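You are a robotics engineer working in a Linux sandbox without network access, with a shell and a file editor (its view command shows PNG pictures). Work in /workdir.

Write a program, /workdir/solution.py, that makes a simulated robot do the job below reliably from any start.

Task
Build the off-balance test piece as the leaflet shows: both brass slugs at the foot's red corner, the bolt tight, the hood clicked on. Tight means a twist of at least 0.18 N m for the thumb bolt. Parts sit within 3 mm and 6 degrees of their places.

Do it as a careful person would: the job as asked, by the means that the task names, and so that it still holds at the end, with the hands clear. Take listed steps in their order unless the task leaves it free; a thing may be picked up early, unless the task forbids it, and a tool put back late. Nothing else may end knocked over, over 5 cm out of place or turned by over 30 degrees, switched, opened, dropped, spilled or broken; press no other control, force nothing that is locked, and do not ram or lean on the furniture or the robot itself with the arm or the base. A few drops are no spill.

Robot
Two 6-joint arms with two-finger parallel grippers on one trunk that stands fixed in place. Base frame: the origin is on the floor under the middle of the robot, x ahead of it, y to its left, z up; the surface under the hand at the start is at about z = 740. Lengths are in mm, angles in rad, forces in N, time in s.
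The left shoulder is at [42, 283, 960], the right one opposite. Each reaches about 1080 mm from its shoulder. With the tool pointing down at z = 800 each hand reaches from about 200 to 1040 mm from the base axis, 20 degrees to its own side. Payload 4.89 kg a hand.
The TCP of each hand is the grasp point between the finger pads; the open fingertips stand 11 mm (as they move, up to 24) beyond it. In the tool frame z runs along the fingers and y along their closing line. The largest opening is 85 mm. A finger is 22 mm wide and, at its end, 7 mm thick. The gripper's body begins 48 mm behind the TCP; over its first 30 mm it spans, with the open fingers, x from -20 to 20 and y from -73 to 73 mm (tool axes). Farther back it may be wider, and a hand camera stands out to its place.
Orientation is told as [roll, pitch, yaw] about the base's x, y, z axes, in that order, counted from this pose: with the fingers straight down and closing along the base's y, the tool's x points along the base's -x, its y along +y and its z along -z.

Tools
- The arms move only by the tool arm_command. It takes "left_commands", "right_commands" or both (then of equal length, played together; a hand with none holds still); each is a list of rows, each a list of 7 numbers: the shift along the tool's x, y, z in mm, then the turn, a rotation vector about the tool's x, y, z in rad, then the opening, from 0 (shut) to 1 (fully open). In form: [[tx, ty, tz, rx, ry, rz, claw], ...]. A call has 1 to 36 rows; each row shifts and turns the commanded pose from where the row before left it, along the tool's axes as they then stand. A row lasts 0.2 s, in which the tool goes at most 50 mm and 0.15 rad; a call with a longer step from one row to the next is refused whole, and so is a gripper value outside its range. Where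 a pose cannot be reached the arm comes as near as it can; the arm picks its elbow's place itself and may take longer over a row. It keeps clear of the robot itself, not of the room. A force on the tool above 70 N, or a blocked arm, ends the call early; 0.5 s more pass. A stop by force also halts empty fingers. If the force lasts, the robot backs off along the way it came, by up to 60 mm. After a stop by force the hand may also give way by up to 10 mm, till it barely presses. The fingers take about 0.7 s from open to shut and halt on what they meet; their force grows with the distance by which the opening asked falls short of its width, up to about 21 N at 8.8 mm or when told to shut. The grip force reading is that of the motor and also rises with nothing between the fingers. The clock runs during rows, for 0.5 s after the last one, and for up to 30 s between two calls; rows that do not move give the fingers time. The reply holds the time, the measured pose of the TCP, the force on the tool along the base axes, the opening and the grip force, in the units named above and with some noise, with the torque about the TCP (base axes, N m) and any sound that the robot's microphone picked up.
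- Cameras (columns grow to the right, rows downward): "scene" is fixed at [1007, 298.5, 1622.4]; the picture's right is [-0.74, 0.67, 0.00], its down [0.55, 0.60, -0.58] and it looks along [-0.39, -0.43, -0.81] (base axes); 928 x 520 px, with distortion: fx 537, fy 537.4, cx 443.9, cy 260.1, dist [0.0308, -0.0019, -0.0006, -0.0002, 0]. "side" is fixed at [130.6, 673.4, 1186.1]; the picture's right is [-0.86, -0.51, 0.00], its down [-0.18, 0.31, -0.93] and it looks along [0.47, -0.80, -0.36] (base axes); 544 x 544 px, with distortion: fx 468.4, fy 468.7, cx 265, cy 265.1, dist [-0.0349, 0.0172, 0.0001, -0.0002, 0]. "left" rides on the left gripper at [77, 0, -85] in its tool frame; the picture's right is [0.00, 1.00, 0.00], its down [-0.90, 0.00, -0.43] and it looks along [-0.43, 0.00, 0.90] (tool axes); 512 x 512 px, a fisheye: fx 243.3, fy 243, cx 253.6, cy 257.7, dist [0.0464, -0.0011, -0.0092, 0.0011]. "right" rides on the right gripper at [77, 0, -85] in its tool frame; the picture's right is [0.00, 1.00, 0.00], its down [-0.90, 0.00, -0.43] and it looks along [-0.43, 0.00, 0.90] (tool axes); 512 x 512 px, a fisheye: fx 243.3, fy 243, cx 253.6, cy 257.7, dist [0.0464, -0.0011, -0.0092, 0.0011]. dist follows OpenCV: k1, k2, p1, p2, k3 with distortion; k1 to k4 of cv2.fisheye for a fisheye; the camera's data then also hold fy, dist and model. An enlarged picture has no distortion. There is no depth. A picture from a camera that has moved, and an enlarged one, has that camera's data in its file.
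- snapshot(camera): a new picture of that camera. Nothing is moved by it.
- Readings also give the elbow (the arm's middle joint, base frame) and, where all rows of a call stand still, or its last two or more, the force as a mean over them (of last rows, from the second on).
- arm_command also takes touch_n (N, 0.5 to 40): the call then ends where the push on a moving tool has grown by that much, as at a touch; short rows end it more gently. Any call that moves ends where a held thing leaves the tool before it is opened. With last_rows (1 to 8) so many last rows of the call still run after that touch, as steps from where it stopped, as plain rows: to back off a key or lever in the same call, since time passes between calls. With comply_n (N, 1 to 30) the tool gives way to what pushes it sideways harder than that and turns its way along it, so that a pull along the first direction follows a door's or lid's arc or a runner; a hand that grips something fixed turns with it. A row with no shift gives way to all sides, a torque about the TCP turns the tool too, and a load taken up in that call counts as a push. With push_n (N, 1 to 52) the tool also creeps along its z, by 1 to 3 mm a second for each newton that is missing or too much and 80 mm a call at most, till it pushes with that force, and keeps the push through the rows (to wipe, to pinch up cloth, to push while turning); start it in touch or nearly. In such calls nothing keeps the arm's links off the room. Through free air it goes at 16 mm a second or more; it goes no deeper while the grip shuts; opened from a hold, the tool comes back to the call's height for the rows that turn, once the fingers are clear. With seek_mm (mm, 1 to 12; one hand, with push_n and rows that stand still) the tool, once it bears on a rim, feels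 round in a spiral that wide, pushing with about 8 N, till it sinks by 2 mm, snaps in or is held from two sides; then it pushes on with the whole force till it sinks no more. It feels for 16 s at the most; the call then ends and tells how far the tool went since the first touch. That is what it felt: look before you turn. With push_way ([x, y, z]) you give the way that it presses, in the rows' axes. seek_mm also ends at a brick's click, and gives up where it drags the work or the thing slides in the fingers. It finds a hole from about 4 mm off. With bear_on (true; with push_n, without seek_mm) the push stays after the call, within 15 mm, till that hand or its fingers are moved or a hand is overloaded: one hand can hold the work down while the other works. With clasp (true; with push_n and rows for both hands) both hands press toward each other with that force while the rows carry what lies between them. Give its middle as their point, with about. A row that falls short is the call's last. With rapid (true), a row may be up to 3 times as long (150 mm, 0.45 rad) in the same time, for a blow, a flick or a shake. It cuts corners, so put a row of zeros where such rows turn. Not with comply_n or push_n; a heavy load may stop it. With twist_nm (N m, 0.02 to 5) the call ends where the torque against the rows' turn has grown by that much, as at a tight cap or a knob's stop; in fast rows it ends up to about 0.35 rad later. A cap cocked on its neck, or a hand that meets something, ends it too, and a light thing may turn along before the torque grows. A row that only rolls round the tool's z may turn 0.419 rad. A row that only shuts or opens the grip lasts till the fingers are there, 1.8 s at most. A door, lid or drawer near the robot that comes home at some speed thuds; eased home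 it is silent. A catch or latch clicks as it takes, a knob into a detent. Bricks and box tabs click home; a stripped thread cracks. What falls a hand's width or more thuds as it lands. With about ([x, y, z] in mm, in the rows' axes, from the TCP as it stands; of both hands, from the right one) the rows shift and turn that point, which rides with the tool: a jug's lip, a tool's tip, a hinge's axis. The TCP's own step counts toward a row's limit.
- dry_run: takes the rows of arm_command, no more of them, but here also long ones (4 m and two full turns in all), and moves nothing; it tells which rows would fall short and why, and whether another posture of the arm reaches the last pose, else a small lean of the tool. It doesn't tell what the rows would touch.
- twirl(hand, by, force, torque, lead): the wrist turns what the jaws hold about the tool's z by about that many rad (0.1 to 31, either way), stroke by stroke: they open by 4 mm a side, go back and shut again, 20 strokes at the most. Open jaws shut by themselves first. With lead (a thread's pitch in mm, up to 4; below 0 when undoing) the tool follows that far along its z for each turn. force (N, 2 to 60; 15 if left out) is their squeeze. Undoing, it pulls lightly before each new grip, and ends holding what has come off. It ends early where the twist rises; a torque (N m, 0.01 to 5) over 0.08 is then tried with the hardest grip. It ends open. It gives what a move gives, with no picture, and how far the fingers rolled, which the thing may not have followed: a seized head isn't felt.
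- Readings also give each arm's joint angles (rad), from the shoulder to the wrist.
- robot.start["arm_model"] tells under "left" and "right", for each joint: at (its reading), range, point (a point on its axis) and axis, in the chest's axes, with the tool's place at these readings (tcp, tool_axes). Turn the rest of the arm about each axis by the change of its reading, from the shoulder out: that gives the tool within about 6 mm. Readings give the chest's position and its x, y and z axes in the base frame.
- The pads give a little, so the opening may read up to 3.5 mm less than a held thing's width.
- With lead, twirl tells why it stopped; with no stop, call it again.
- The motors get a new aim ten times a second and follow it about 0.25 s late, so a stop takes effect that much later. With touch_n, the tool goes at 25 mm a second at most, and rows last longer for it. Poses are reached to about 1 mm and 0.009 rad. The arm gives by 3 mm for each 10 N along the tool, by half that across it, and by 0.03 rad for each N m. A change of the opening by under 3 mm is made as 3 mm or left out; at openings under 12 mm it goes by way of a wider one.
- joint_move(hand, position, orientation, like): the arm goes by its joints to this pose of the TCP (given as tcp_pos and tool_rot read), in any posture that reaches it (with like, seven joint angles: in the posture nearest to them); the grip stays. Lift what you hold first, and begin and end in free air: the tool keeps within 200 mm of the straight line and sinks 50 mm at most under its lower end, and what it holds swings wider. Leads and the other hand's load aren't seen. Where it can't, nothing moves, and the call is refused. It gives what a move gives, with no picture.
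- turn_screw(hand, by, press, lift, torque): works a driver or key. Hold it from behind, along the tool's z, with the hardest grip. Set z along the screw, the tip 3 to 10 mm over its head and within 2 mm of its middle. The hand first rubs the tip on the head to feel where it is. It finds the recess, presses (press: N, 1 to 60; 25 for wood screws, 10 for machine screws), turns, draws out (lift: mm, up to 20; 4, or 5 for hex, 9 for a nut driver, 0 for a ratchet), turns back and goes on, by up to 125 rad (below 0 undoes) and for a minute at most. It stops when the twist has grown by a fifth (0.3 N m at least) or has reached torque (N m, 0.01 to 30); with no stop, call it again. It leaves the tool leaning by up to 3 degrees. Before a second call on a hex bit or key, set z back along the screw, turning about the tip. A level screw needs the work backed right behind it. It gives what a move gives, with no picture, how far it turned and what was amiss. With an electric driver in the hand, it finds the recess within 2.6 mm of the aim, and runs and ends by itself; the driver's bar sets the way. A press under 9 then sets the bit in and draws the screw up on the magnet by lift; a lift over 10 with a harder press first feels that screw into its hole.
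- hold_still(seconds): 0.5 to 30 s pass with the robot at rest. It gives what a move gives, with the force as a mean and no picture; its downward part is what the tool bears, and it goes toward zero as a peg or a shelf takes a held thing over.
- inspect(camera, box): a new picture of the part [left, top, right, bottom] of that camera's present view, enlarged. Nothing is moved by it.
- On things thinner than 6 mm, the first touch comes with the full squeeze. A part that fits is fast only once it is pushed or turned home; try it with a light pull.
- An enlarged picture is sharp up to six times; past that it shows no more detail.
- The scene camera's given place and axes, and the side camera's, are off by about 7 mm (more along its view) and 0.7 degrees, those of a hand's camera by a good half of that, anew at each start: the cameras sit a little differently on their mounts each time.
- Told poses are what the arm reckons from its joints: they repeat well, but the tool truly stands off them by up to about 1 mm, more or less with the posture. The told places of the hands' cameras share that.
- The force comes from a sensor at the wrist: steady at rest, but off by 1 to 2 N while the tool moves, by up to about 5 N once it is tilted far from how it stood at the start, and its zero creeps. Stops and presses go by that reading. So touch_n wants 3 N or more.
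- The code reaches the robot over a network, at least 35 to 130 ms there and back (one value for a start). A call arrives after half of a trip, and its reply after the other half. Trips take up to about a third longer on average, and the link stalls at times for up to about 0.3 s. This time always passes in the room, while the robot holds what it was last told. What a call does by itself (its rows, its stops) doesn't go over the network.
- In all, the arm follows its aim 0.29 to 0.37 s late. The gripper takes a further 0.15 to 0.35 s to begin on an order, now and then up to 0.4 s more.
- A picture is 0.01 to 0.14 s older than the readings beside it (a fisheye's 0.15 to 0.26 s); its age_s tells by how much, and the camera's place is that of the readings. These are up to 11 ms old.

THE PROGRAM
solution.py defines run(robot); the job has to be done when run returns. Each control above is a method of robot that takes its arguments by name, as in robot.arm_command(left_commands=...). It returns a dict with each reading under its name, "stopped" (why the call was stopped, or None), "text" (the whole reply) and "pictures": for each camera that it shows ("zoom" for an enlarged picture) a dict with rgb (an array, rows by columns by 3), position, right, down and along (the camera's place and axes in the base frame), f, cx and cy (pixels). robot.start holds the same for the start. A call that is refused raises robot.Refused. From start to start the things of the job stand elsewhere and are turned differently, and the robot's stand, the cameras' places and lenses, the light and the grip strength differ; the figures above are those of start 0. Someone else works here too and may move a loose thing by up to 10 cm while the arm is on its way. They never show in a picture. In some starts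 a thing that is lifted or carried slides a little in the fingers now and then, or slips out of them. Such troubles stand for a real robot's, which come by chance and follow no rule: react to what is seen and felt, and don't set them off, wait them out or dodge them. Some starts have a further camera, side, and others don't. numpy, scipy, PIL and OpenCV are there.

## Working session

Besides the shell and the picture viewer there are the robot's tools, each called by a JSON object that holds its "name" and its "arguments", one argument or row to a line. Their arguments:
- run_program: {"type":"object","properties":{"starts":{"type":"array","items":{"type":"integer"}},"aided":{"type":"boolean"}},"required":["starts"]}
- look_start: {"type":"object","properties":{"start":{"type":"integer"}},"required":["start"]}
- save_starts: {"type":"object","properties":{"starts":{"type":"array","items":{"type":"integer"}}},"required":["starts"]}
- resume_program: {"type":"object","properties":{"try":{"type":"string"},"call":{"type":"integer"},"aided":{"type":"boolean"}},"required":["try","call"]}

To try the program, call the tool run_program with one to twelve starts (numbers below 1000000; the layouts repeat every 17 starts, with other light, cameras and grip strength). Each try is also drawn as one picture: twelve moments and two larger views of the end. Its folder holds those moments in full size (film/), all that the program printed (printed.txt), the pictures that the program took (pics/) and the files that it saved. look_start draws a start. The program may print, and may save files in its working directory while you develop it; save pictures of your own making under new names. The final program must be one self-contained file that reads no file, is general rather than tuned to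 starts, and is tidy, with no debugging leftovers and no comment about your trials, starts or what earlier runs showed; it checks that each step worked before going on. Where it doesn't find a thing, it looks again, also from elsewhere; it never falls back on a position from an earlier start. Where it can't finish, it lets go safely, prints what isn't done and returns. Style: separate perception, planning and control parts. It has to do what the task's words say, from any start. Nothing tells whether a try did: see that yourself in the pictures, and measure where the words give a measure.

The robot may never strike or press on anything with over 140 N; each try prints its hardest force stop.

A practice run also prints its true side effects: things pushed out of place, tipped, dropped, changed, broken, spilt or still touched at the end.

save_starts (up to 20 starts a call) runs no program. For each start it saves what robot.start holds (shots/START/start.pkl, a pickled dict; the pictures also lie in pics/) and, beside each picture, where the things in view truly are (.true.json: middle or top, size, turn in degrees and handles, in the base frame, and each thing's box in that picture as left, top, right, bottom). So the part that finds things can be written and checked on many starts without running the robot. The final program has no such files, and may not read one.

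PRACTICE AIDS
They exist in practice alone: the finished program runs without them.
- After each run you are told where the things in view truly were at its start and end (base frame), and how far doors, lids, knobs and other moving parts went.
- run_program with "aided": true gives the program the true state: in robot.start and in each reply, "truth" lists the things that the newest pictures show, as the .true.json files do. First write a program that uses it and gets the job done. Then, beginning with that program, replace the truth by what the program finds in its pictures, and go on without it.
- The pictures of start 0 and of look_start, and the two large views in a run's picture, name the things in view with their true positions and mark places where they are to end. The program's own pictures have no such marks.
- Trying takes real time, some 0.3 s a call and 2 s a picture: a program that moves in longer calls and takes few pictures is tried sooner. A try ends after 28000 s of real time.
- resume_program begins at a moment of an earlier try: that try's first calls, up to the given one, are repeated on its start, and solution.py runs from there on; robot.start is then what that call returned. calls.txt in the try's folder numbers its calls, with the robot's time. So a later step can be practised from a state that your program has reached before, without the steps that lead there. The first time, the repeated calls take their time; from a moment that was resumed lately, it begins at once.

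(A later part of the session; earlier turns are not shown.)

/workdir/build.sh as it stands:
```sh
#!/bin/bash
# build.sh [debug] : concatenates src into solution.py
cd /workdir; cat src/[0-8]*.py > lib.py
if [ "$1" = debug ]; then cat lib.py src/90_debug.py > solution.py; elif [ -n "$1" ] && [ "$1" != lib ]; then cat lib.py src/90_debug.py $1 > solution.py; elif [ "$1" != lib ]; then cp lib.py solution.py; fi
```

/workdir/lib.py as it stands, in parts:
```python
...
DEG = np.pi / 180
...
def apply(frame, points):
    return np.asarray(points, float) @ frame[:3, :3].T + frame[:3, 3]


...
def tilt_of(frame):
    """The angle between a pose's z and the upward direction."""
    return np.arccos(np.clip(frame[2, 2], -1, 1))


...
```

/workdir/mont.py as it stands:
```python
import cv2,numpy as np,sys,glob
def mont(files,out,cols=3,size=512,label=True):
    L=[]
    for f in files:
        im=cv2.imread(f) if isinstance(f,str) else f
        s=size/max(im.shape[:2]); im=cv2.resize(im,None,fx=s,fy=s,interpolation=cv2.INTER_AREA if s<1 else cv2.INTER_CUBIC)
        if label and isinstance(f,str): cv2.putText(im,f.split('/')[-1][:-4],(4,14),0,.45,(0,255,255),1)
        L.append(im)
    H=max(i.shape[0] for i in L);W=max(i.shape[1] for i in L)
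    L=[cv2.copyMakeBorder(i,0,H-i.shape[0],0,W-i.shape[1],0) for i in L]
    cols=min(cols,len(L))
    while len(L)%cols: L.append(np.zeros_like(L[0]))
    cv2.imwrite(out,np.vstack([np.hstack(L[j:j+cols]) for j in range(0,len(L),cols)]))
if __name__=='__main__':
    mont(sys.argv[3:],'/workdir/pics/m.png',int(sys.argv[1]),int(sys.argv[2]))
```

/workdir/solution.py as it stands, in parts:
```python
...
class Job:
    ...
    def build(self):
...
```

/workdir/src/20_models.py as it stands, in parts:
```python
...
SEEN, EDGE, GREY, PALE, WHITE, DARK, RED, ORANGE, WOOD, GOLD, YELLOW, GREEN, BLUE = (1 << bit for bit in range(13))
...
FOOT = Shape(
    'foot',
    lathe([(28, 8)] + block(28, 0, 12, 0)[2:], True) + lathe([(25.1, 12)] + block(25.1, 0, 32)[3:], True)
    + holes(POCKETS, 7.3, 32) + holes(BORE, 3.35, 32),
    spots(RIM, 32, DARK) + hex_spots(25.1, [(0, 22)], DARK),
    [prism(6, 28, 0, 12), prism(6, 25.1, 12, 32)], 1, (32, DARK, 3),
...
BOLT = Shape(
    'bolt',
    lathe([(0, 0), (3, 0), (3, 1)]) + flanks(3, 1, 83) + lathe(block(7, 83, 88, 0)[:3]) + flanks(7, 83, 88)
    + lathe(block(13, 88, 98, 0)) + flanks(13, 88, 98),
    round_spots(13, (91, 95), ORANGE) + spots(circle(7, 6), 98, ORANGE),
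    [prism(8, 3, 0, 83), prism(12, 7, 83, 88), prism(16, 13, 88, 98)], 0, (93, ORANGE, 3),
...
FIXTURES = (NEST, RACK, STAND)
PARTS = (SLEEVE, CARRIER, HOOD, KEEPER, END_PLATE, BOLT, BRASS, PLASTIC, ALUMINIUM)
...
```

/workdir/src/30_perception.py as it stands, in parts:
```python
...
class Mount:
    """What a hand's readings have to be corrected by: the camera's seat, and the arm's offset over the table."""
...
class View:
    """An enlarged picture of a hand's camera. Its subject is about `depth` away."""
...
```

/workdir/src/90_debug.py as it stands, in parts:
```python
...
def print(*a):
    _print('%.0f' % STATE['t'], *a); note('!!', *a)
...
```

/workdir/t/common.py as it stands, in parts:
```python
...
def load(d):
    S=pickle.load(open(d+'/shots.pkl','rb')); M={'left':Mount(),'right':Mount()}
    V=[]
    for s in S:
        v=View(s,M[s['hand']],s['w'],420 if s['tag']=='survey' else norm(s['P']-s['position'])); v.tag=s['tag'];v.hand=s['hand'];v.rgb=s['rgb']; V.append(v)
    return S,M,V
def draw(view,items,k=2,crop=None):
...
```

```bash
cd /workdir
f=runs/010_start0/log.txt; grep -v "^ *[0-9.]*     [lr] \|shot" $f | cut -c1-190 | head -90
```

```text
  97.0 STOCK [('nest', [645, 50, 747], 0), ('foot', [646, 50, 762], 0), ('rack', [655, 249, 746], 0), ('bolt ', [775, -121, 763], 0), ('sleev', [824, -278, 781], 0), ('carri', [674, -174, 75
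  97.0 FOOT [645.5  50.1 746.   -0.   -0.  -90.2] [-3.2  1.6 -0.2  0.4  0.3 -0.1  0.2  0.2 -0.4] [ 0.9  1.4 -6.5  0.6 -0.6  0.  -0.2 -0.2  0. ]
  97.0 ==== STEP aluminium slug
  97.0 PLAN aluminium slug [513.  222.8 756. ] left final w 14 tilts 0 0 q7 [-67.9   5. ]
 131.1 REFINE aluminium slug 0.48 [ 0.2  0.7 -0.  -0.  -0.   0.6] tilt 0.0
 131.1 PLAN aluminium slug [513.2 223.5 756. ] left final w 14 tilts 0 0 q7 [-67.4   5. ]
 143.1 INHAND aluminium slug [-0.   0.2  0.1 -0.1 -0.1 -0. ] edges 0.51
 143.1 GOAL [-0.3  0.2 -0.   0.   0.   0.1]
 150.6 LOWER True [ 0.3  0.1 -0.1 -0.4 -0.1 -0.1]
 153.8 SITS True aluminium slug 0.66 [ 70.  95. 100.] [ 0.   0.3 -0.  -0.   0.1  0. ]
 153.8 ==== STEP aluminium slug
 153.8 PLAN aluminium slug [730.9 127.1 756. ] left final w 14 tilts 0 0 q7 [-1.8  5.8]
 156.9 REFINE aluminium slug 0.60 [ 0.4  1.2 -0.  -0.  -0.  -0.3] tilt 0.0
 156.9 PLAN aluminium slug [731.2 128.2 756. ] left final w 14 tilts 0 0 q7 [-2.3  5.8]
 168.4 INHAND aluminium slug [-0.  -0.   0.1  0.  -0.1 -0. ] edges 0.48
 168.4 GOAL [-0.1  0.2 -0.  -0.   0.   0. ]
 175.1 LOWER True [-0.6  0.1 -0.  -0.  -0.2  0.1]
 177.8 SITS True aluminium slug 0.65 [ 69.  95. 100.] [-0.4 -0.4 -0.1  0.   0.  -0. ]
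 177.8 ==== STEP brass slug
 177.8 PLAN brass slug [552.1  36.8 756. ] left final w 14 tilts 0 0 q7 [ 10.1 -67.8]
 180.7 REFINE brass slug 0.60 [ 0.1  1.  -0.   0.  -0.   2. ] tilt 0.0
 180.7 PLAN brass slug [552.2  37.8 756. ] left final w 14 tilts 0 0 q7 [ 12.  -67.8]
 192.7 INHAND brass slug [ 1.   0.2  0.2 -0.1  2.   0. ] edges 0.44
 192.7 GOAL [ 0.1  0.1 -0.   0.  -0.   0.5]
 200.9 LOWER True [ 0.1  0.2  0.2 -0.1 -0.1 -0.2]
 203.9 SITS True brass slug 0.52 [ 60.  87. 100.] [ 0.4 -0.3 -0.   0.1  0.   0. ]
 203.9 ==== STEP carrier
 203.9 PLAN carrier [ 673.9 -174.1  758.3] right final w 50.2 tilts 0 0 q7 [11.8  1.4]
 213.9 REFINE carrier 0.67 [ 0.5  1.   0.  -0.  -0.  -0.4] tilt 0.0
 213.9 PLAN carrier [ 674.4 -173.1  758.3] right final w 50.2 tilts 0 0 q7 [11.3  1.4]
 226.6 INHAND carrier [-0.8 -0.  -0.5 -0.  -0.2  0.2] edges 0.71
 226.6 GOAL [ 0.2  0.2  0.  -0.   0.   0.1]
 231.7 LOWER True [ 0.6  0.3  0.4 -0.  -0.  -0. ]
 235.1 SITS True carrier 0.67 [ 68.  98. 100.] [-0.1 -0.6  0.2 -0.2  0.1 -0.1]
 235.1 ==== STEP green slug
 235.1 PLAN green slug [535.3 162.6 756. ] left final w 14 tilts 0 0 q7 [11.7  5. ]
 245.0 REFINE green slug 0.65 [-0.2  0.6 -0.   0.  -0.   0.5] tilt 0.0
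 245.0 PLAN green slug [535.1 163.2 756. ] left final w 14 tilts 0 0 q7 [12.1  5. ]
 256.8 INHAND green slug [-0.2  0.   0.  -0.1 -0.3 -0. ] edges 0.46
 256.8 GOAL [ 0.3 -0.6  0.   0.   0.   0.1]
 262.3 LOWER True [ 0.6  0.1  0.7 -0.1 -0.2  0. ]
 265.3 SITS True green slug 0.65 [ 69.  95. 100.] [ 1.1 -0.2  0.1  0.   0.1  0. ]
 265.3 ==== STEP green slug
 265.3 PLAN green slug [672.5 121.2 756. ] left final w 14 tilts 0 0 q7 [59.4  5.8]
 269.4 REFINE green slug 0.68 [ 0.   0.8 -0.  -0.  -0.  -1.6] tilt 0.0
 269.4 PLAN green slug [672.6 122.  756. ] left final w 14 tilts 0 0 q7 [57.8  5.8]
 281.3 INHAND green slug [-0.  -0.2 -0.   0.1  0.   0. ] edges 0.47
 281.3 GOAL [ 0.6 -0.4  0.   0.   0.  -0.1]
 290.2 LOWER True [ 0.6  0.1  0.3 -0.  -0.4  0.1]
 293.1 SITS True green slug 0.62 [ 65.  95. 100.] [ 0.8 -0.7  0.1  0.1  0.1  0. ]
 293.1 ==== STEP brass slug
 293.1 PLAN brass slug [713.5 266.3 756. ] left final w 14 tilts 0 0 q7 [-13.8 -67.8]
 296.8 REFINE brass slug 0.62 [-0.2  0.7 -0.   0.  -0.   1.5] tilt 0.0
 296.8 PLAN brass slug [713.2 267.  756. ] left final w 14 tilts 0 0 q7 [-12.3 -67.8]
 306.4 !! the brass slug is not in the fingers
 327.3 STOCK [('nest', [645, 50, 747], 0), ('foot', [646, 50, 762], 0), ('rack', [655, 249, 746], 0), ('bolt ', [775, -121, 763], 0), ('sleev', [824, -278, 781], 0), ('carri', [646, 50, 796]
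 327.3 PLAN brass slug [781.  247.2 745.8] left table [774.  350.  747.2] w 14 tilts 0 0 q7 [97. -5.]
 334.9 REFINE brass slug 0.63 [-0.3  0.8 -0.  -0.  -0.   0.3] tilt 90.1
 334.9 PLAN brass slug [780.6 248.  745.8] left table [774.  350.  747.2] w 14 tilts 0 0 q7 [97.2 -5. ]
 348.4 INHAND brass slug [-0.9  0.   0.2  0.   0.2  0. ] edges 0.63
 348.4 GOAL [0. 0. 0. 0. 0. 0.]
 352.3 LOWER True [-0.4  0.2 -1.7 -0.  -0.2  0.2]
 355.3 PLAN brass slug [790.  350.  747.2] left table [790. 350. 740.] w 14 tilts 30 60 q7 [ -5.4 -65.9]
 358.8 REFINE brass slug 0.62 [-1.8  0.3 -0.  -0.   0.  -0.2] tilt 90.0
 358.8 PLAN brass slug [788.2 350.2 747.2] left table [790. 350. 740.] w 14 tilts 30 60 q7 [ -5.6 -65.9]
 372.4 INHAND brass slug [-0.   0.1 -0.1 -0.  -0.   0. ] edges 0.72
 372.4 GOAL [0. 0. 0. 0. 0. 0.]
 376.4 LOWER True [ 0.   0.8  0.3  0.3  0.  -0.2]
 379.4 PLAN brass slug [790. 350. 756.] left final w 14 tilts 0 0 q7 [-20.  -67.8]
 384.3 REFINE brass slug 0.63 [-0.2  1.3 -0.   0.  -0.   0.9] tilt 0.0
 384.3 PLAN brass slug [789.8 351.3 756. ] left final w 14 tilts 0 0 q7 [-19.2 -67.8]
 397.1 INHAND brass slug [-0.2 -0.1  0.1  0.  -0.4  0. ] edges 0.54
 397.1 GOAL [ 1.  -0.5 -0.   0.   0.  -0.1]
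 403.5 LOWER True [ 0.1  0.6  0.5  0.1 -0.1  0.4]
 406.3 SITS True brass slug 0.28 [ 62.  46. 100.] [ 0.6 -0.3  0.   0.1  0.   0. ]
 406.3 ==== STEP keeper
 406.3 PLAN keeper [807.2 119.3 749.4] left final w 50.2 tilts 0 0 q7 [-36.3  -9. ]
 410.7 REFINE keeper 0.39 [ 0.2  0.1 -0.  -0.  -0.   0.4] tilt 0.0
 410.7 REFINE keeper 0.38 [ 1.2  0.1 -0.  -0.  -0.   4.2] tilt 0.0
 410.7 REFINE keeper 0.39 [  0.2   0.1 -18.8 -30.1 177.5  -0. ] tilt 0.0
 410.7 REFINE keeper 0.06 [-0.5 -4.1 -0.   2.  -2.  -9.7] tilt 92.8
 410.7 REFINE keeper 0.34 [-0.5 -4.  -6.2 -7.8 10.6  4.7] tilt 2.0
 410.7 REFINE keeper 0.34 [  3.1  -1.3 -25.1 166.1  28.2  13.1] tilt 1.9
 410.7 PLAN keeper [807.4 119.4 749.4] left final w 50.2 tilts 0 0 q7 [-35.9  -9. ]
 424.6 INHAND keeper [ 0.   0.   0.9 -0.  -0.   0. ] edges 0.71
 424.6 GOAL [ 0.5 -0.3  0.   0.   0.  -0.3]
 429.9 LOWER True [ 0.2 -0.2 -0.5 -0.1 -0.   0.1]
 432.9 SITS True keeper 0.31 [ 67.  46. 100.] [ 0.7 -0.4  0.   0.1 -0.  -0.3]
 432.9 ==== STEP sleeve
 432.9 PLAN sleeve [ 824.3 -278.3  781.3] right final w 56 tilts 0 0 q7 [-25.9   1.4]
```

```bash
cd /workdir; f=runs/010_start29/log.txt; awk '/STEP bolt/{p=1} p' $f | cut -c1-220 | head -70
```

```text
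 430.5 ==== STEP bolt
 430.5 PLAN bolt [ 702.4 -248.3  752.8] right table [ 828.7 -340.   743.2] w 6 tilts 7 6 q7 [-12.8   4.2]
 435.4     r 13  [ 699.8 -247.5  819. ] F [-0.5, -0.1, 0.1] Tz -0.01 w 18.8  
 435.4   shot 54 look_closely
 435.4 REFINE bolt 0.47 [-0.6 -0.7 -3.8  0.7  2.6 -1. ] tilt 80.8
 435.4 PLAN bolt [ 702.3 -248.2  751.2] right table [ 828.7 -340.   743.2] w 6 tilts 9 6 q7 [-13.5   4.2]
 437.3     r 3  [ 700.3 -247.4  813. ] F [-0.1, -0.2, -0.3] Tz 0.01 w 18.8  
 439.3     r 7 {'touch_n': 5} [ 700.  -247.3  778.2] F [-0.3, -0.1, 0.0] Tz 0.0 w 18.8  
 440.6     r 3 {'touch_n': 5} [ 700.8 -248.1  772.7] F [-0.4, -0.1, 0.1] Tz 0.01 w 18.8  
 441.8     r 1  [ 700.8 -248.1  772.7] F [-0.3, -0.1, 0.0] Tz 0.0 w 5.5  
 442.6     r 1  [ 700.7 -248.1  772.7] F [-0.6, -0.3, 0.0] Tz 0.01 w 5.5  
 445.9     r 13  [ 777.6 -340.8  785.2] F [-0.6, 0.0, -0.2] Tz 0.0 w 5.5  
 445.9   shot 55 hover
 445.9 INHAND bolt [ 0.1  0.  -0.1  0.  -0.1 -0.2] edges 0.52
 445.9 GOAL [ 0.  0.  0.  0. -0.  0.]
 447.4     r 3  [ 777.3 -339.2  785.5] F [-0.3, 0.1, -0.3] Tz -0.01 w 5.5  
 449.8     r 8 {'touch_n': 6} [ 778.3 -340.5  769.9] F [-0.3, -0.1, 0.9] Tz -0.01 w 5.5 stopped in row 8 (right hand): the force on the tool changed by as much as was asked; the commanded pose now l 
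 449.8 LOWER True [ 0.6 -0.3 -0.2  0.2  0.  -0.1]
 451.1     r 1  [ 778.3 -340.5  769.9] F [-0.3, 0.1, 0.2] Tz 0.0 w 18.8  
 452.3     r 3  [ 777.4 -340.1  814.9] F [0.0, -0.1, -0.2] Tz -0.01 w 18.8  
 452.3 PLAN bolt [ 780.  -340.   748.8] right final w 26 tilts 38 45 q7 [  4.8 -22.5]
 455.9     r 12  [ 725.3 -340.   815. ] F [0.0, -1.6, 1.2] Tz 0.13 w 38.8  
 455.9   shot 56 look_closely
 455.9 REFINE bolt 0.47 [-0.2 -0.2 -0.   0.  -0.   1.4] tilt 83.5
 455.9 PLAN bolt [ 779.8 -341.4  748.8] right final w 26 tilts 39 45 q7 [  6.5 -22.5]
 457.4     r 3  [ 724.7 -342.7  810.5] F [-0.1, -1.7, 1.4] Tz 0.13 w 38.8  
 459.4     r 7 {'touch_n': 5} [ 725.5 -343.   776. ] F [-0.3, -2.2, 1.4] Tz 0.19 w 38.8  
 460.7     r 3 {'touch_n': 5} [ 725.7 -343.1  769.9] F [-0.1, -2.1, 1.5] Tz 0.18 w 38.8  
 461.9     r 1  [ 725.7 -343.   769.9] F [-0.3, -1.8, 1.5] Tz 0.14 w 26.0  
 462.8     r 1  [ 725.7 -343.1  769.9] F [-0.3, -1.8, 1.3] Tz 0.16 w 26.0  
 467.9     r 22  [557.1 -55.3 976.6] F [-0.6, -1.0, -2.8] Tz -0.15 w 26.0  
 467.9   shot 57 hover
 467.9 INHAND bolt [ 6.4 -0.   6.5 -0.   6.  -0. ] edges 0.71
 467.9 GOAL [ 0.7 -0.5  0.   0.   0.  -0.2]
 469.3     r 3  [558.5 -53.6 978.7] F [-0.5, -0.7, -2.0] Tz -0.09 w 26.0  
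 471.6     r 36 {'touch_n': 6} [557.9 -53.8 963.7] F [-0.4, -0.7, -0.1] Tz -0.09 w 26.0 stopped in row 9 (right hand): the force on the tool changed by as much as was asked; the commanded pose now l 
 472.9     r 3 {'push_n': 8, 'comply_n': 2} [558.2 -53.7 963.3] F [-1.4, -1.4, 9.6] Tz -0.13 w 26.0  
 473.9     r 33 {'touch_n': 6, 'comply_n': 3} [558.3 -53.8 963.4] F [-0.3, -1.1, -1.6] Tz -0.1 w 26.0 stopped in row 3 (right hand): the force on the tool changed by as much as was asked; the commanded pose now l 
 491.2     r 3 {'push_n': 8, 'seek_mm': 3} [556.7 -54.3 961.2] F [-1.2, -0.6, 4.5] Tz -0.12 w 26.0  ['the right tool went since the first touch: [-1.9, -0.3, -1.9]']
 492.1     r 32 {'touch_n': 6, 'comply_n': 3} [557.4 -54.7 961.4] F [-0.3, -1.1, -2.0] Tz -0.14 w 26.0 stopped in row 3 (right hand): the force on the tool changed by as much as was asked; the commanded pose now l 
 492.1 LOWER False [-1.3 -0.1 75.8  0.1  0.4 -0.2]
 494.3     r 7  [557.7 -53.8 978.8] F [-0.6, -1.1, -2.4] Tz -0.13 w 26.0  
 494.3   shot 58 hover
 494.3 INHAND bolt [ 2.6 -0.   4.   0.   2.  -0. ] edges 0.68
 494.3 GOAL [ 0.2 -0.4  0.  -0.   0.   0.1]
 495.7     r 3  [557.4 -53.7 979. ] F [-0.3, -0.7, -2.2] Tz -0.09 w 26.0  
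 498.3     r 36 {'touch_n': 6} [557.9 -53.9 960.6] F [-0.2, -0.4, -1.7] Tz -0.06 w 26.0 stopped in row 10 (right hand): the force on the tool changed by as much as was asked; the commanded pose now  
 499.5     r 3 {'push_n': 8, 'comply_n': 2} [558.1 -53.8 955. ] F [0.1, -0.7, -2.3] Tz -0.08 w 25.5  
 501.8     r 29 {'touch_n': 6, 'comply_n': 3} [557.6 -53.9 940.7] F [-0.4, -0.9, -2.2] Tz -0.1 w 25.5 stopped in row 9 (right hand): the force on the tool changed by as much as was asked; the commanded pose now l 
 513.9     r 3 {'push_n': 8, 'seek_mm': 3} [558.6 -54.4 882. ] F [-0.3, -0.8, -0.6] Tz -0.09 w 25.5 stopped in row 3 (right hand): it sank and bears again, or is held from two sides; the commanded pose is now t ['the rig
 514.9     r 2 {'touch_n': 6, 'comply_n': 3} [558.9 -54.3 884. ] F [-1.0, -0.8, -2.5] Tz -0.12 w 25.5  
 514.9 LOWER True [ 1.7  0.1 -3.8 -0.  -0.5 -0. ]
 516.3     r 1  [558.9 -54.3 884. ] F [-0.5, -0.8, -2.0] Tz -0.1 w 39.2  
 517.5     r 3  [558.9 -54.5 929.1] F [-0.3, -0.7, -2.1] Tz -0.08 w 39.2  
 517.5   shot 59 confirm
 517.5 SITS True bolt 0.39 [ 40.  98. 100.] [ 0. -0. -0.  0.  0.  0.]
 520.8     r 12  [546.9 -50.2 932.8] F [-0.3, 0.1, 0.4] Tz -0.01 w 39.2  
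 523.5     r 10 {'touch_n': 5} [545.5 -50.4 886.4] F [0.1, -0.1, 0.4] Tz 0.01 w 39.2  
 567.0     r 0 {'hand': 'right', 'by': 16, 'force': 15, 'torque': 0.28, 'lead': 1.0} [545.8 -50.7 885. ] F [0.0, 0.0, 0.3] Tz 0.0 w 0.0 the grip shut on nothing ['fingers rolled: 8.552', 'strokes: 4']
 569.0     r 7 {'touch_n': 5} [546.1 -50.  887.1] F [-0.2, -0.2, 0.3] Tz -0.01 w 0.0  
 569.8     r 1  [546.1 -50.1 887.1] F [-0.1, -0.2, 0.3] Tz 0.0 w 0.0  
 571.1     r 3  [546.1 -50.1 887.1] F [-0.2, -0.3, 0.1] Tz -0.01 w 0.0  
 572.3     r 3  [546.1 -50.1 887.1] F [-0.3, 0.0, 0.2] Tz 0.0 w 0.0  
 573.5     r 3  [546.1 -50.1 887.1] F [-0.2, 0.1, 0.4] Tz 0.0 w 0.0  
 574.7     r 3  [546.1 -50.1 887.1] F [0.1, -0.2, 0.5] Tz 0.0 w 0.0  
 576.1     r 3  [546.1 -50.2 887.1] F [0.1, -0.1, 0.3] Tz -0.01 w 0.0  
 577.3     r 3  [546.1 -50.2 887. ] F [-0.2, 0.0, 0.1] Tz -0.01 w 0.0  
 578.5     r 3  [546.1 -50.2 887. ] F [-0.1, 0.0, 0.1] Tz 0.0 w 0.0  
 579.8     r 3  [546.  -50.2 887. ] F [0.0, 0.2, 0.3] Tz 0.0 w 0.0  
 581.0     r 3  [546.  -50.2 887. ] F [-0.1, 0.0, -0.1] Tz -0.01 w 0.0  
```

```bash
cd /workdir; cat > t/lg.sh <<'E'
#!/bin/bash
# lg.sh run from to [all]
awk -v a=$2 -v b=$3 '$1>=a && $1<=b' runs/$1/log.txt | { if [ -z "$4" ]; then grep -v "^ *[0-9.]*     [lr] "; else sed 's/stopped in row \([0-9]*\) ([a-z]* hand): the force on the tool changed by as much.*/TOUCH \1/; s/touch_n/t/; s/[{}'"'"']//g'; fi; } | cut -c1-${W:-170}
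E
chmod +x t/lg.sh; t/lg.sh 010_start0 480 812 | grep -v "shot\|GOAL"; echo; t/lg.sh 010_start20 500 700 | grep -v "shot\|GOAL"; ls runs/010_start29 runs/010_start29/film
```

```text
 488.0 INHAND end plate [ 0.   0.  -0.1  0.1  0.3 -0. ] edges 0.62
 492.8 LOWER True [ 0.2 -0.1  0.2 -0.1  0.1 -0. ]
 495.8 SITS True end plate 0.57 [ 58.  98. 100.] [ 0.3 -0.2  0.  -0.  -0.1 -0.3]
 495.8 ==== STEP bolt
 495.8 PLAN bolt [792.9 -42.6 748.8] right table [ 728.7 -330.   743.2] w 26 tilts 6 6 q7 [-73.1   4.2]
 502.1 REFINE bolt 0.53 [-0.6  0.3  0.  -0.  -0.  -0.6] tilt 83.5
 502.1 PLAN bolt [792.8 -42.  748.8] right table [ 728.7 -330.   743.2] w 26 tilts 6 6 q7 [-73.8   4.2]
 515.2 !! the bolt is not in the fingers
 536.8 STOCK [('nest', [645, 50, 747], 0), ('foot', [646, 50, 762], 0), ('rack', [655, 249, 746], 0), ('bolt ', [775, -121, 763], 0), ('sleev', [646, 50, 799], 0), ('carr
 536.8 PLAN bolt [ 727.6 -323.9  748.8] right final w 26 tilts 39 45 q7 [ 22.7 -51.6]
 547.0 REFINE bolt 0.56 [-1.1 -0.6 -0.   0.  -0.  -0.7] tilt 83.5
 547.0 PLAN bolt [ 726.3 -323.9  748.8] right final w 26 tilts 39 45 q7 [ 21.9 -51.6]
 560.6 INHAND bolt [10.  -0.   8.5 -0.   8.  -0. ] edges 0.32
 585.9 LOWER False [-1.3  0.8 75.   0.6 -0.6  0.2]
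 588.2 INHAND bolt [ 7.8 -0.  -6.1  0.   2.1  0. ] edges 0.44
 620.0 LOWER False [-0.5 -0.1  4.9  0.3  0.2  1.4]
 623.1 INHAND bolt [ 0.5  0.  11.5  0.   2.   0. ] edges 0.49
 632.6 LOWER True [ 0.5 -1.3 -4.4 -0.  -0.3  0.1]
 635.4 SITS False bolt -0.00 [ -3.   2. 100.] [ 0.   0.1 -0.  -0.   0.  -0. ]
 644.7 SITS False bolt 0.00 [  1.   1. 100.] [-0.2 -0.  -0.1  0.1 -0.   0. ]
 665.8 STOCK [('nest', [645, 50, 747], 0), ('foot', [646, 50, 762], 0), ('rack', [655, 249, 746], 0), ('bolt ', [775, -121, 763], 0), ('sleev', [646, 50, 799], 0), ('carr
 665.8 PLAN bolt [704.4 -12.4 759.9] right final w 26 tilts 38 60 q7 [-40.4  12.2]
 678.8 REFINE bolt 0.39 [-0.3 -0.8 -3.8 -1.8 -2.8  1.6] tilt 94.7
 678.8 REFINE bolt 0.47 [-0.1  0.6  0.   0.   0.  -0.2] tilt 83.5
 678.8 REFINE bolt 0.01 [ 0.2 -0.3 -0.  -0.   0.   0. ] tilt 0.0
 678.8 REFINE bolt 0.05 [ 0.3  0.1  0.   0.  -0.  -0. ] tilt 180.0
 678.8 REFINE bolt 0.19 [-0.1  0.4 -0.  -0.  -0.  -1.1] tilt 70.0
 678.8 REFINE bolt 0.12 [ 0.1 -0.8  0.   0.   0.   0.5] tilt 55.0
 678.8 REFINE bolt 0.39 [ 0.6 -0.2 -3.8 -1.8 -2.8 -0.4] tilt 94.7
 678.8 REFINE bolt 0.28 [ 0.2 -0.3 -0.   0.   0.  -0.3] tilt 112.0
 678.8 PLAN bolt [707.2 -12.6 754.8] right final w 26 tilts 39 45 q7 [-40.4  15.7]
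 693.1 INHAND bolt [-0.3 -0.2  0.1  0.1 -0.2 -0.1] edges 0.26
 718.5 LOWER False [ 2.   0.3 76.7  1.  -1.7 -1.3]
 720.8 INHAND bolt [ 2.7 -0.3 -6.4  0.1  6.1 -0.1] edges 0.40
 746.6 LOWER False [-0.1 -0.1 75.8  0.9 -1.2 -0.7]
 748.9 INHAND bolt [-5.2 -0.4  1.4  0.2 -2.  -0.2] edges 0.62
 774.5 LOWER False [ 2.   4.2 76.1  1.3 -1.7 -0.1]
 774.5 !! the bolt does not go into its place
 779.6 INHAND bolt [-2.9  0.3 -1.4 -0.1  0.2  0.1] edges 0.33
 793.0 LOWER True [-1.4  0.5 -4.5  0.2  0.2 -0.1]
 795.8 PLAN bolt [707.2 -12.6 754.8] right final w 26 tilts 39 45 q7 [-40.4  15.7]
 798.2 REFINE bolt 0.39 [-0.1  3.6  5.3  5.   5.4 -1.1] tilt 90.8
 798.2 REFINE bolt 0.50 [-0.3  0.1  0.   0.   0.   0.3] tilt 83.5
 798.2 REFINE bolt 0.01 [-0.4  0.2 -0.  -0.  -0.   0. ] tilt 0.0
 798.2 REFINE bolt 0.11 [-0.1 -0.4 -0.  -0.   0.   0. ] tilt 180.0
 798.2 REFINE bolt 0.20 [-0.3  0.1  0.   0.  -0.  -0.8] tilt 70.0
 798.2 REFINE bolt 0.11 [ 1.5  0.2 -0.  -0.  -0.  -0.6] tilt 55.0
 798.2 REFINE bolt 0.46 [-0.9 -0.4 -1.9 -1.2 -1.7  0.1] tilt 95.9
 798.2 REFINE bolt 0.30 [ 0.2 -0.7 -0.   0.  -0.   0. ] tilt 112.0
 798.2 PLAN bolt [709.1 -10.  754.8] right final w 26 tilts 41 45 q7 [-33.2  15.7]
 802.0 REFINE bolt 0.31 [ 1.6  1.2  0.   0.   0.  -1.2] tilt 83.5
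 802.0 REFINE bolt 0.46 [-3.5  0.1  5.1  4.2  5.5  2.7] tilt 90.4
 802.0 REFINE bolt 0.01 [ 0.5 -0.7  0.   0.  -0.  -1.7] tilt 0.0
 802.0 REFINE bolt 0.07 [-0.5 -0.3 -0.   0.  -0.   0.1] tilt 180.0
 802.0 REFINE bolt 0.16 [ 0.2  0.3 -0.  -0.  -0.  -0.3] tilt 70.0
 802.0 REFINE bolt 0.09 [ 0.2 -0.8 -0.  -0.  -0.   0.8] tilt 55.0
 802.0 REFINE bolt 0.39 [ 0.4  0.7 -4.4 -2.3 -3.8 -0.7] tilt 93.6
 802.0 REFINE bolt 0.26 [ 1.  -0.2 -0.   0.   0.   0.1] tilt 112.0
 802.0 PLAN bolt [705.4 -12.2 754. ] right final w 26 tilts 30 60 q7 [-44.4  12.2]
 806.0 REFINE bolt 0.29 [-0.5 -0.5 -0.  -0.  -0.   1.4] tilt 90.4
 806.0 REFINE bolt 0.54 [ 1.4  1.2 -0.  -0.  -0.  -2.3] tilt 83.5
 806.0 REFINE bolt 0.02 [ 2.2 -2.1  0.   0.  -0.   0. ] tilt 0.0
 806.0 REFINE bolt 0.09 [ 0.1  0.5 -0.   0.   0.   0. ] tilt 180.0
 806.0 REFINE bolt 0.47 [-0.1  0.5 -0.  -0.  -0.  -0.8] tilt 70.0
 806.0 REFINE bolt 0.17 [ 0.6  0.5 -0.   0.   0.  -0.4] tilt 55.0
 806.0 REFINE bolt 0.45 [ 0.4 -0.7 -0.  -0.  -0.   0.1] tilt 98.0
 806.0 REFINE bolt 0.33 [ 0.6 -0.1 -0.   0.   0.  -0.4] tilt 112.0
 806.0 PLAN bolt [708.9  -9.6 754.8] right final w 26 tilts 41 45 q7 [-33.3  15.7]
 810.0 REFINE bolt 0.34 [-0.5  1.4  6.8  4.3  5.7 -1.2] tilt 90.7
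 810.0 REFINE bolt 0.42 [ 0.4  3.6  5.6  3.9  4.9 -1.8] tilt 89.7
 810.0 REFINE bolt -0.00 [-0.4 -0.9  0.  -0.  -0.   1.3] tilt 0.0
 810.0 REFINE bolt 0.07 [ 0.4 -0.5  0.  -0.  -0.  -0.2] tilt 180.0
 810.0 REFINE bolt 0.16 [ 0.9  1.   0.   0.   0.  -1.2] tilt 70.0
 810.0 REFINE bolt 0.09 [ 0.3 -0.3 -0.  -0.  -0.   0.7] tilt 55.0
 810.0 REFINE bolt 0.37 [ 0.6  0.4 -4.  -2.  -3.2 -0.4] tilt 94.3
 810.0 REFINE bolt 0.28 [ 0.5  0.3 -0.  -0.  -0.  -0.2] tilt 112.0
 810.0 PLAN bolt [705.5 -12.2 755.1] right final w 26 tilts 30 60 q7 [-44.3  12.2]
 810.0 !! the bolt looks different each time
 810.0 PLAN bolt [705.5 -12.2 755.1] right final w 26 tilts 30 60 q7 [-44.3  12.2]

 502.9 REFINE bolt 0.59 [ 1.  -1.3 -1.   0.2 -0.4 -0.4] tilt 83.9
 502.9 PLAN bolt [ 592.8 -151.5  747.4] right final w 26 tilts 39 45 q7 [ -4.8 -22.5]
 515.6 INHAND bolt [12.8 -0.   8.4 -0.  10.  -0. ] edges 0.64
 546.4 LOWER False [ 2.8  6.4  3.7  1.1 -0.7 -0.1]
 549.4 INHAND bolt [3.  0.  1.9 0.  0.1 0. ] edges 0.44
 560.4 LOWER True [-0.   0.2 -1.5  0.1  0.2 -0. ]
 563.0 SITS False bolt 0.03 [  4.  66. 100.] [-0.1  0.1 -0.  -0.  -0.   0. ]
 578.2 SITS False bolt 0.11 [ 17.  66. 100.] [ 0.7 -0.2  0.   0.1  0.2 -0. ]
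 598.8 STOCK [('nest', [544, -50, 747], 0), ('foot', [545, -50, 762], 0), ('rack', [554, 150, 746], 0), ('bolt ', [675, -220, 763], 0), ('sleev', [545, -50, 799], 0), ('c
 658.9 STOCK [('nest', [544, -50, 747], 0), ('foot', [545, -50, 762], 0), ('rack', [554, 150, 746], 0), ('bolt ', [675, -220, 763], 0), ('sleev', [545, -50, 799], 0), ('c
 658.9 PLAN bolt [593.5 -57.7 864. ] right final w 26 tilts 38 45 q7 [-37.  -22.5]
 675.6 REFINE bolt 0.18 [-0.3 -0.   0.  -0.  -0.  -0.2] tilt 83.5
 675.6 REFINE bolt 0.17 [ 0.2  1.4 -0.   0.   0.  -1. ] tilt 83.5
 675.6 REFINE bolt 0.08 [ 1.5 -0.3  0.  -0.   0.  -0.5] tilt 180.0
 675.6 REFINE bolt 0.00 [ 0.  0.  0. -0. -0. -0.] tilt 70.0
 675.6 REFINE bolt 0.23 [-1.3  1.3 -0.  -0.   0.  -0.8] tilt 98.0
 675.6 REFINE bolt 0.25 [-0.1 -0.2 -0.   0.  -0.  -0.1] tilt 112.0
 675.6 !! the bolt is not where it was
 694.6 STOCK [('nest', [544, -50, 747], 0), ('foot', [545, -50, 762], 0), ('rack', [554, 150, 746], 0), ('bolt ', [675, -220, 763], 0), ('sleev', [545, -50, 799], 0), ('c
runs/010_start29:
calls.txt
film
film.png
log.txt
pics
printed.txt
shots.pkl
solution.py

runs/010_start29/film:
00_0s.png
01_26s.png
02_52s.png
03_86s.png
04_149s.png
05_185s.png
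06_247s.png
07_312s.png
08_386s.png
09_491s.png
10_629s.png
11_737s.png
```

View /workdir/runs/010_start29/film.png

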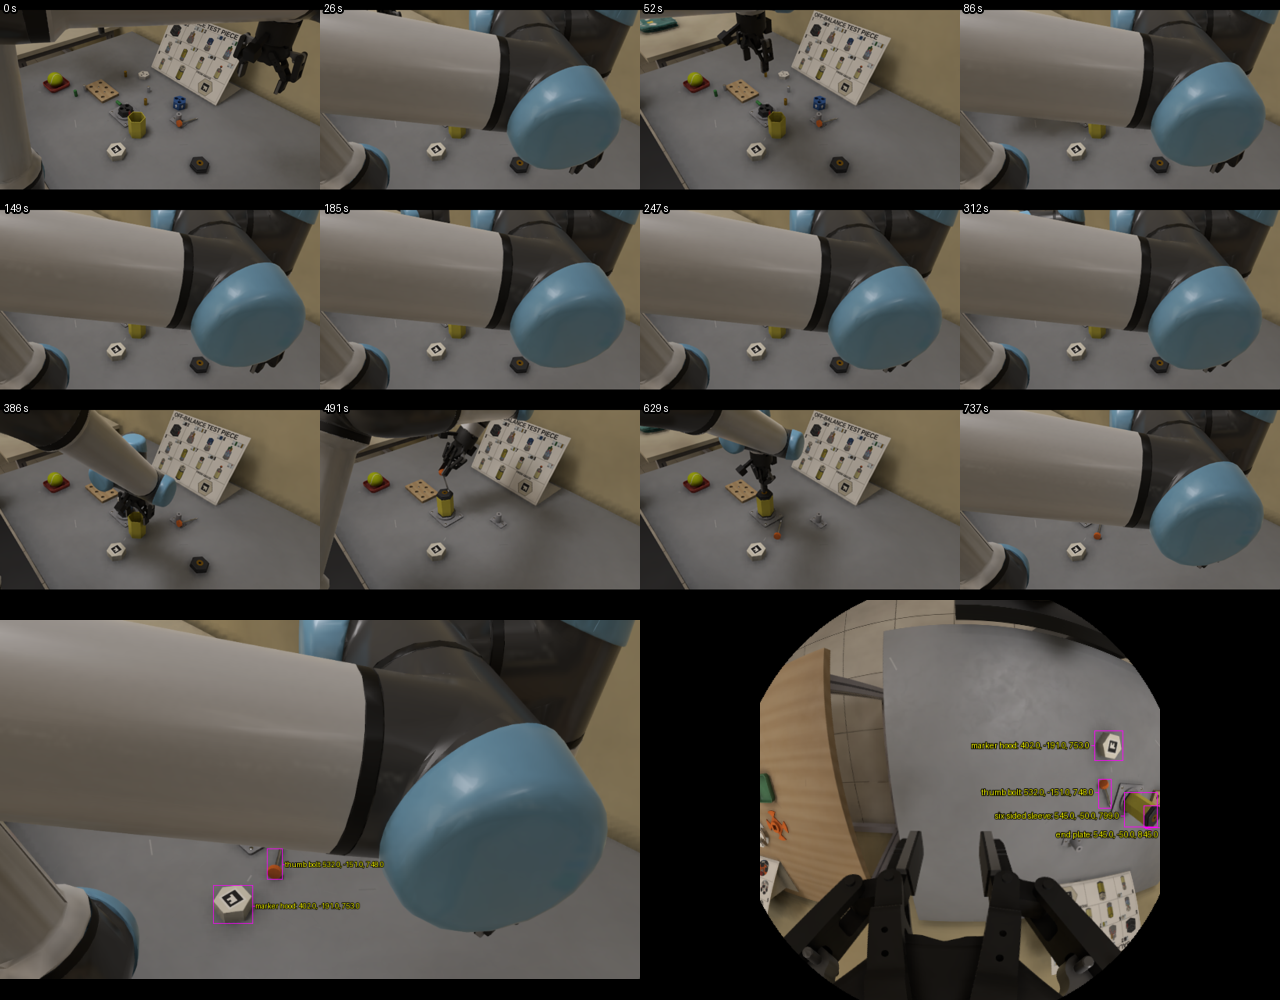

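```bash
cd /workdir; cat >> t/common.py <<'E'
SH={s.name:s for s in PARTS+FIXTURES+(FOOT,)}
def shots(run): return pickle.load(open('/workdir/runs/%s/shots.pkl'%run,'rb'))
def viewof(s):
    p=dict(s); p['rgb']=cv2.imdecode(s['rgb'],1); v=View(p,Mount(s['seat'],s['offset']),s['w'],s['depth']); v.rgb=p['rgb']; return v
def heldpose(s): return s['tool']@inv(s['load'][1])
def label(im,t):
    cv2.putText(im,t,(5,22),0,.7,(0,255,255),2); return im
E
cat > t/s1.py <<'E'
from common import *
ims=[]
for run in ('010_start29','010_start20','010_start0'):
    S=shots(run); k=0
    for i,s in enumerate(S):
        if s['tag']=='hover' and s['load'][0]=='bolt' and s['load'][2]>20 and k<3:
            k+=1; v=viewof(s); P=heldpose(s); tr=[(t['centre'],t['yaw'],t['tilt']) for t in s['truth'] if t['name']=='thumb bolt']
            print(run,i,s['t'],'expected mid',apply(P,BOLT.middle),'tilt %.1f'%(tilt_of(P)/DEG),'true',tr)
            ims.append(label(draw(v,[(BOLT,P)],1),'%s %d'%(run[-2:],i)))
mont(ims,'pics/m.png',4,420)
E
python t/s1.py
```

```text
010_start29 57 467.9 expected mid [543.42 -51.34 918.8 ] tilt 0.3 true [([544.0, -52.0, 918.0], -24.0, 0)]
010_start29 58 494.3 expected mid [545.53 -50.42 919.21] tilt 0.3 true [([554.0, -53.0, 921.0], -22.0, 12)]
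010_start20 65 515.6 expected mid [544.91 -48.84 918.79] tilt 0.4 true [([546.0, -49.0, 919.0], -14.0, 1)]
010_start20 66 549.4 expected mid [544.67 -49.92 919.88] tilt 0.1 true [([583.0, -61.0, 950.0], -11.0, 70)]
010_start0 65 560.6 expected mid [643.58  50.05 918.88] tilt 0.1 true [([644.0, 51.0, 918.0], 81.0, 0)]
010_start0 66 588.2 expected mid [645.95  49.96 918.63] tilt 0.2 true [([654.0, 45.0, 921.0], 86.0, 13)]
010_start0 67 623.1 expected mid [646.33  50.45 918.7 ] tilt 0.2 true [([674.0, 23.0, 942.0], 63.0, 70)]
```

View /workdir/pics/m.png

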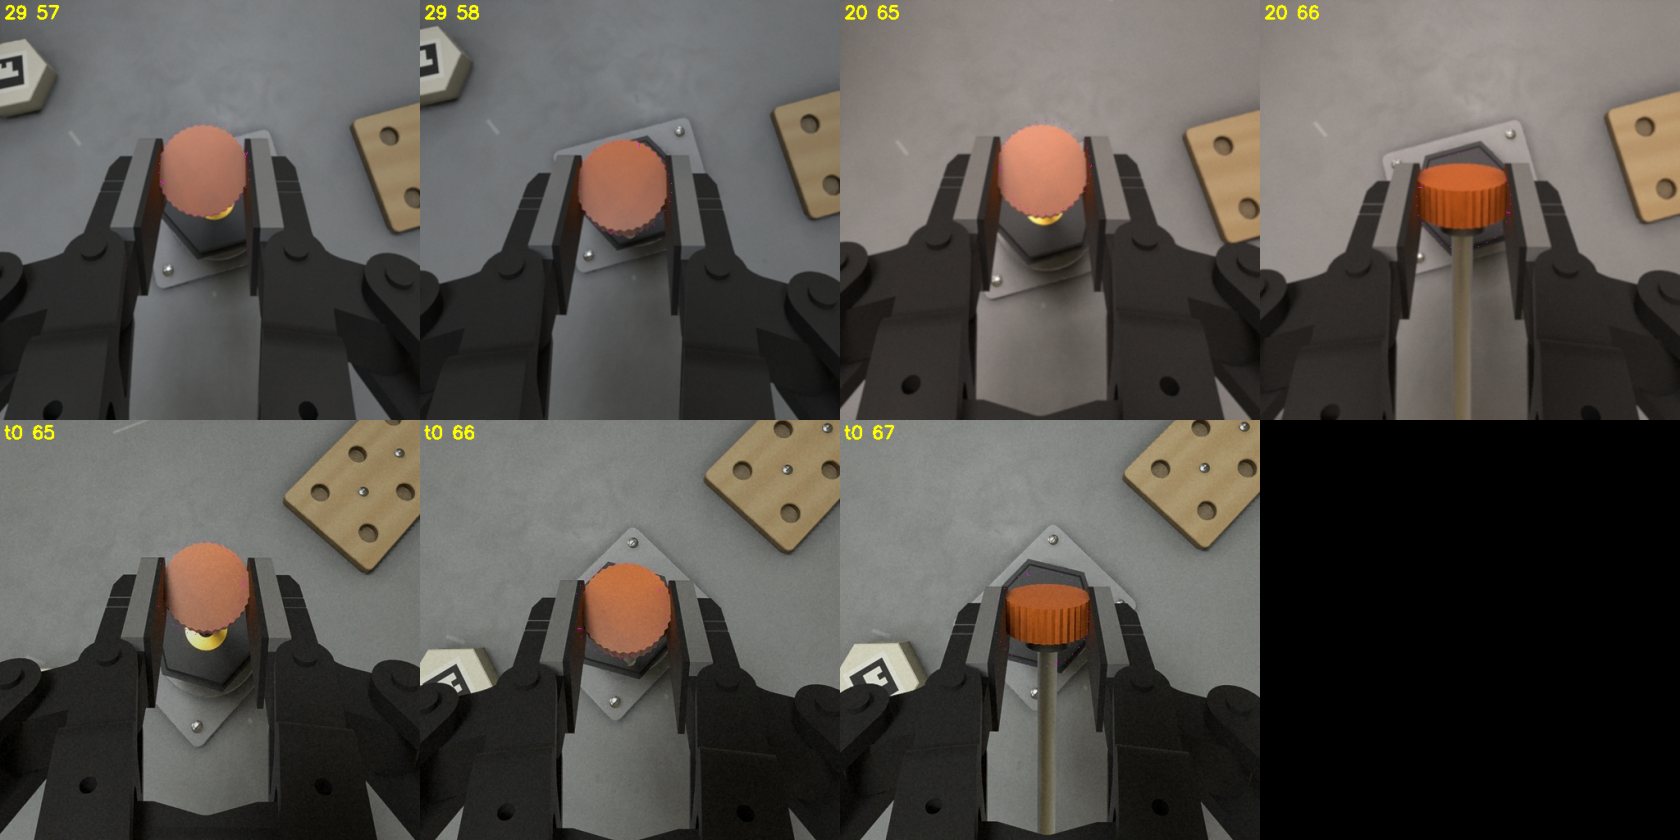

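```bash
cd /workdir; t/lg.sh 010_start0 296 312 all; t/lg.sh 010_start0 502 520 all; t/lg.sh 010_start20 300 318 all | tail -7; cat > t/s2.py <<'E'
from common import *
def cmap(v):
    c=v.colours; im=np.zeros(c.shape+(3,),np.uint8)
    for b,col in ((GREY,(110,110,110)),(PALE,(150,150,150)),(WHITE,(255,255,255)),(DARK,(50,30,50)),(WOOD,(90,140,180)),(GOLD,(0,170,230)),(YELLOW,(0,255,255)),(ORANGE,(0,100,255)),(RED,(0,0,255)),(GREEN,(0,200,0)),(BLUE,(255,80,0))): im[c&b>0]=col
    return im
if __name__=='__main__':
  ims=[]
  for a in sys.argv[1:]:
    run,ts=a.split(':'); S=shots(run)
    for t in ts.split(','):
        s=min(S,key=lambda s:abs(s['t']-float(t))); v=viewof(s); ims+=[label(draw(v,[],1),'%s %s'%(t,s['tag'])),cmap(v)]
  mont(ims,'pics/m.png',4,400)
E
python t/s2.py 010_start0:406.3,410.7,432.9 010_start29:517.5
```

```text
 296.8     l 12  [713.  266.3 829.2] F [-1.1, -0.5, 0.0] Tz -0.01 w 26.8  
 296.8   shot 40 look_closely
 296.8 REFINE brass slug 0.62 [-0.2  0.7 -0.   0.  -0.   1.5] tilt 0.0
 296.8 PLAN brass slug [713.2 267.  756. ] left final w 14 tilts 0 0 q7 [-12.3 -67.8]
 298.6     l 3  [713.3 266.6 824.2] F [-1.2, -0.5, 0.8] Tz 0.01 w 26.8  
 300.8     l 7 t: 5 [713.6 266.6 790. ] F [-1.0, -1.0, 0.6] Tz 0.02 w 26.8  
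 302.2     l 3 t: 5 [712.8 267.  783.4] F [-0.5, -0.2, 0.3] Tz 0.01 w 26.8  
 303.8     l 1  [712.8 267.1 783.5] F [-0.5, -0.5, 0.3] Tz 0.01 w 14.0  
 304.8     l 1  [712.8 267.  783.5] F [-0.3, -0.6, 0.4] Tz 0.02 w 14.0  
 306.4     l 17  [699.5 219.7 811. ] F [-0.7, -0.4, 0.5] Tz -0.02 w 0.0 stopped in row 5 (left hand): the held thing left the tool; the commanded pose is now the measured
 306.4 !! the brass slug is not in the fingers
 308.0     l 1  [699.4 219.4 811.1] F [-0.8, -0.1, 0.4] Tz -0.02 w 26.8  
 309.8     l 4  [699.2 220.  856.3] F [-1.7, -0.3, 0.0] Tz 0.0 w 26.8  
 311.7     l 1  [699.2 219.9 856.3] F [-1.2, -0.3, -0.1] Tz 0.0 w 85.2  
 502.1     r 17  [769.4  -9.8 817.6] F [-0.1, 0.3, 0.3] Tz 0.02 w 39.2  
 502.1   shot 60 look_closely
 502.1 REFINE bolt 0.53 [-0.6  0.3  0.  -0.  -0.  -0.6] tilt 83.5
 502.1 PLAN bolt [792.8 -42.  748.8] right table [ 728.7 -330.   743.2] w 26 tilts 6 6 q7 [-73.8   4.2]
 505.1     r 3  [769.1  -8.4 813.6] F [0.1, 0.4, 0.6] Tz 0.03 w 39.2  
 507.3     r 7 t: 5 [770.2  -7.4 778.9] F [0.3, 0.4, 0.6] Tz 0.02 w 39.2  
 508.7     r 3 t: 5 [769.1  -8.8 773.6] F [0.3, 0.0, 0.5] Tz 0.02 w 39.2  
 510.1     r 1  [769.2  -8.8 773.7] F [0.6, 0.2, 0.7] Tz 0.02 w 25.6  
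 511.1     r 1  [769.2  -8.9 773.7] F [0.5, 0.1, 0.6] Tz 0.01 w 25.6  
 515.2     r 22  [ 646.7 -310.   804.1] F [0.2, 0.6, 0.1] Tz 0.01 w 0.0 stopped in row 17 (right hand): the held thing left the tool; the commanded pose is now the measur
 515.2 !! the bolt is not in the fingers
 516.6     r 1  [ 646.7 -310.4  803.8] F [0.0, 0.7, -0.1] Tz 0.01 w 38.8  
 518.2     r 4  [ 646.6 -310.5  849. ] F [0.4, 0.3, -0.1] Tz 0.0 w 38.8  
 311.3     r 1  [467.2  56.5 784.2] F [-0.2, -0.4, 0.8] Tz 0.01 w 13.9  
 314.2     r 19  [515.3 -20.1 887.1] F [-0.6, -0.2, -0.3] Tz -0.02 w 0.0 stopped in row 11 (right hand): the held thing left the tool; the commanded pose is now the measu
 314.2 !! the brass slug is not in the fingers
 315.7     r 1  [515.5 -20.2 887. ] F [-0.5, -0.1, -0.4] Tz -0.01 w 26.7  
 317.2     r 4  [515.4 -20.5 932.6] F [-0.6, -0.6, -0.9] Tz -0.01 w 26.7  
 317.2   shot 43 confirm
 317.2 SITS False brass slug 0.01 [ 14.   4. 100.] [-1.  -0.2 -0.1  0.  -0.1 -0. ]
```

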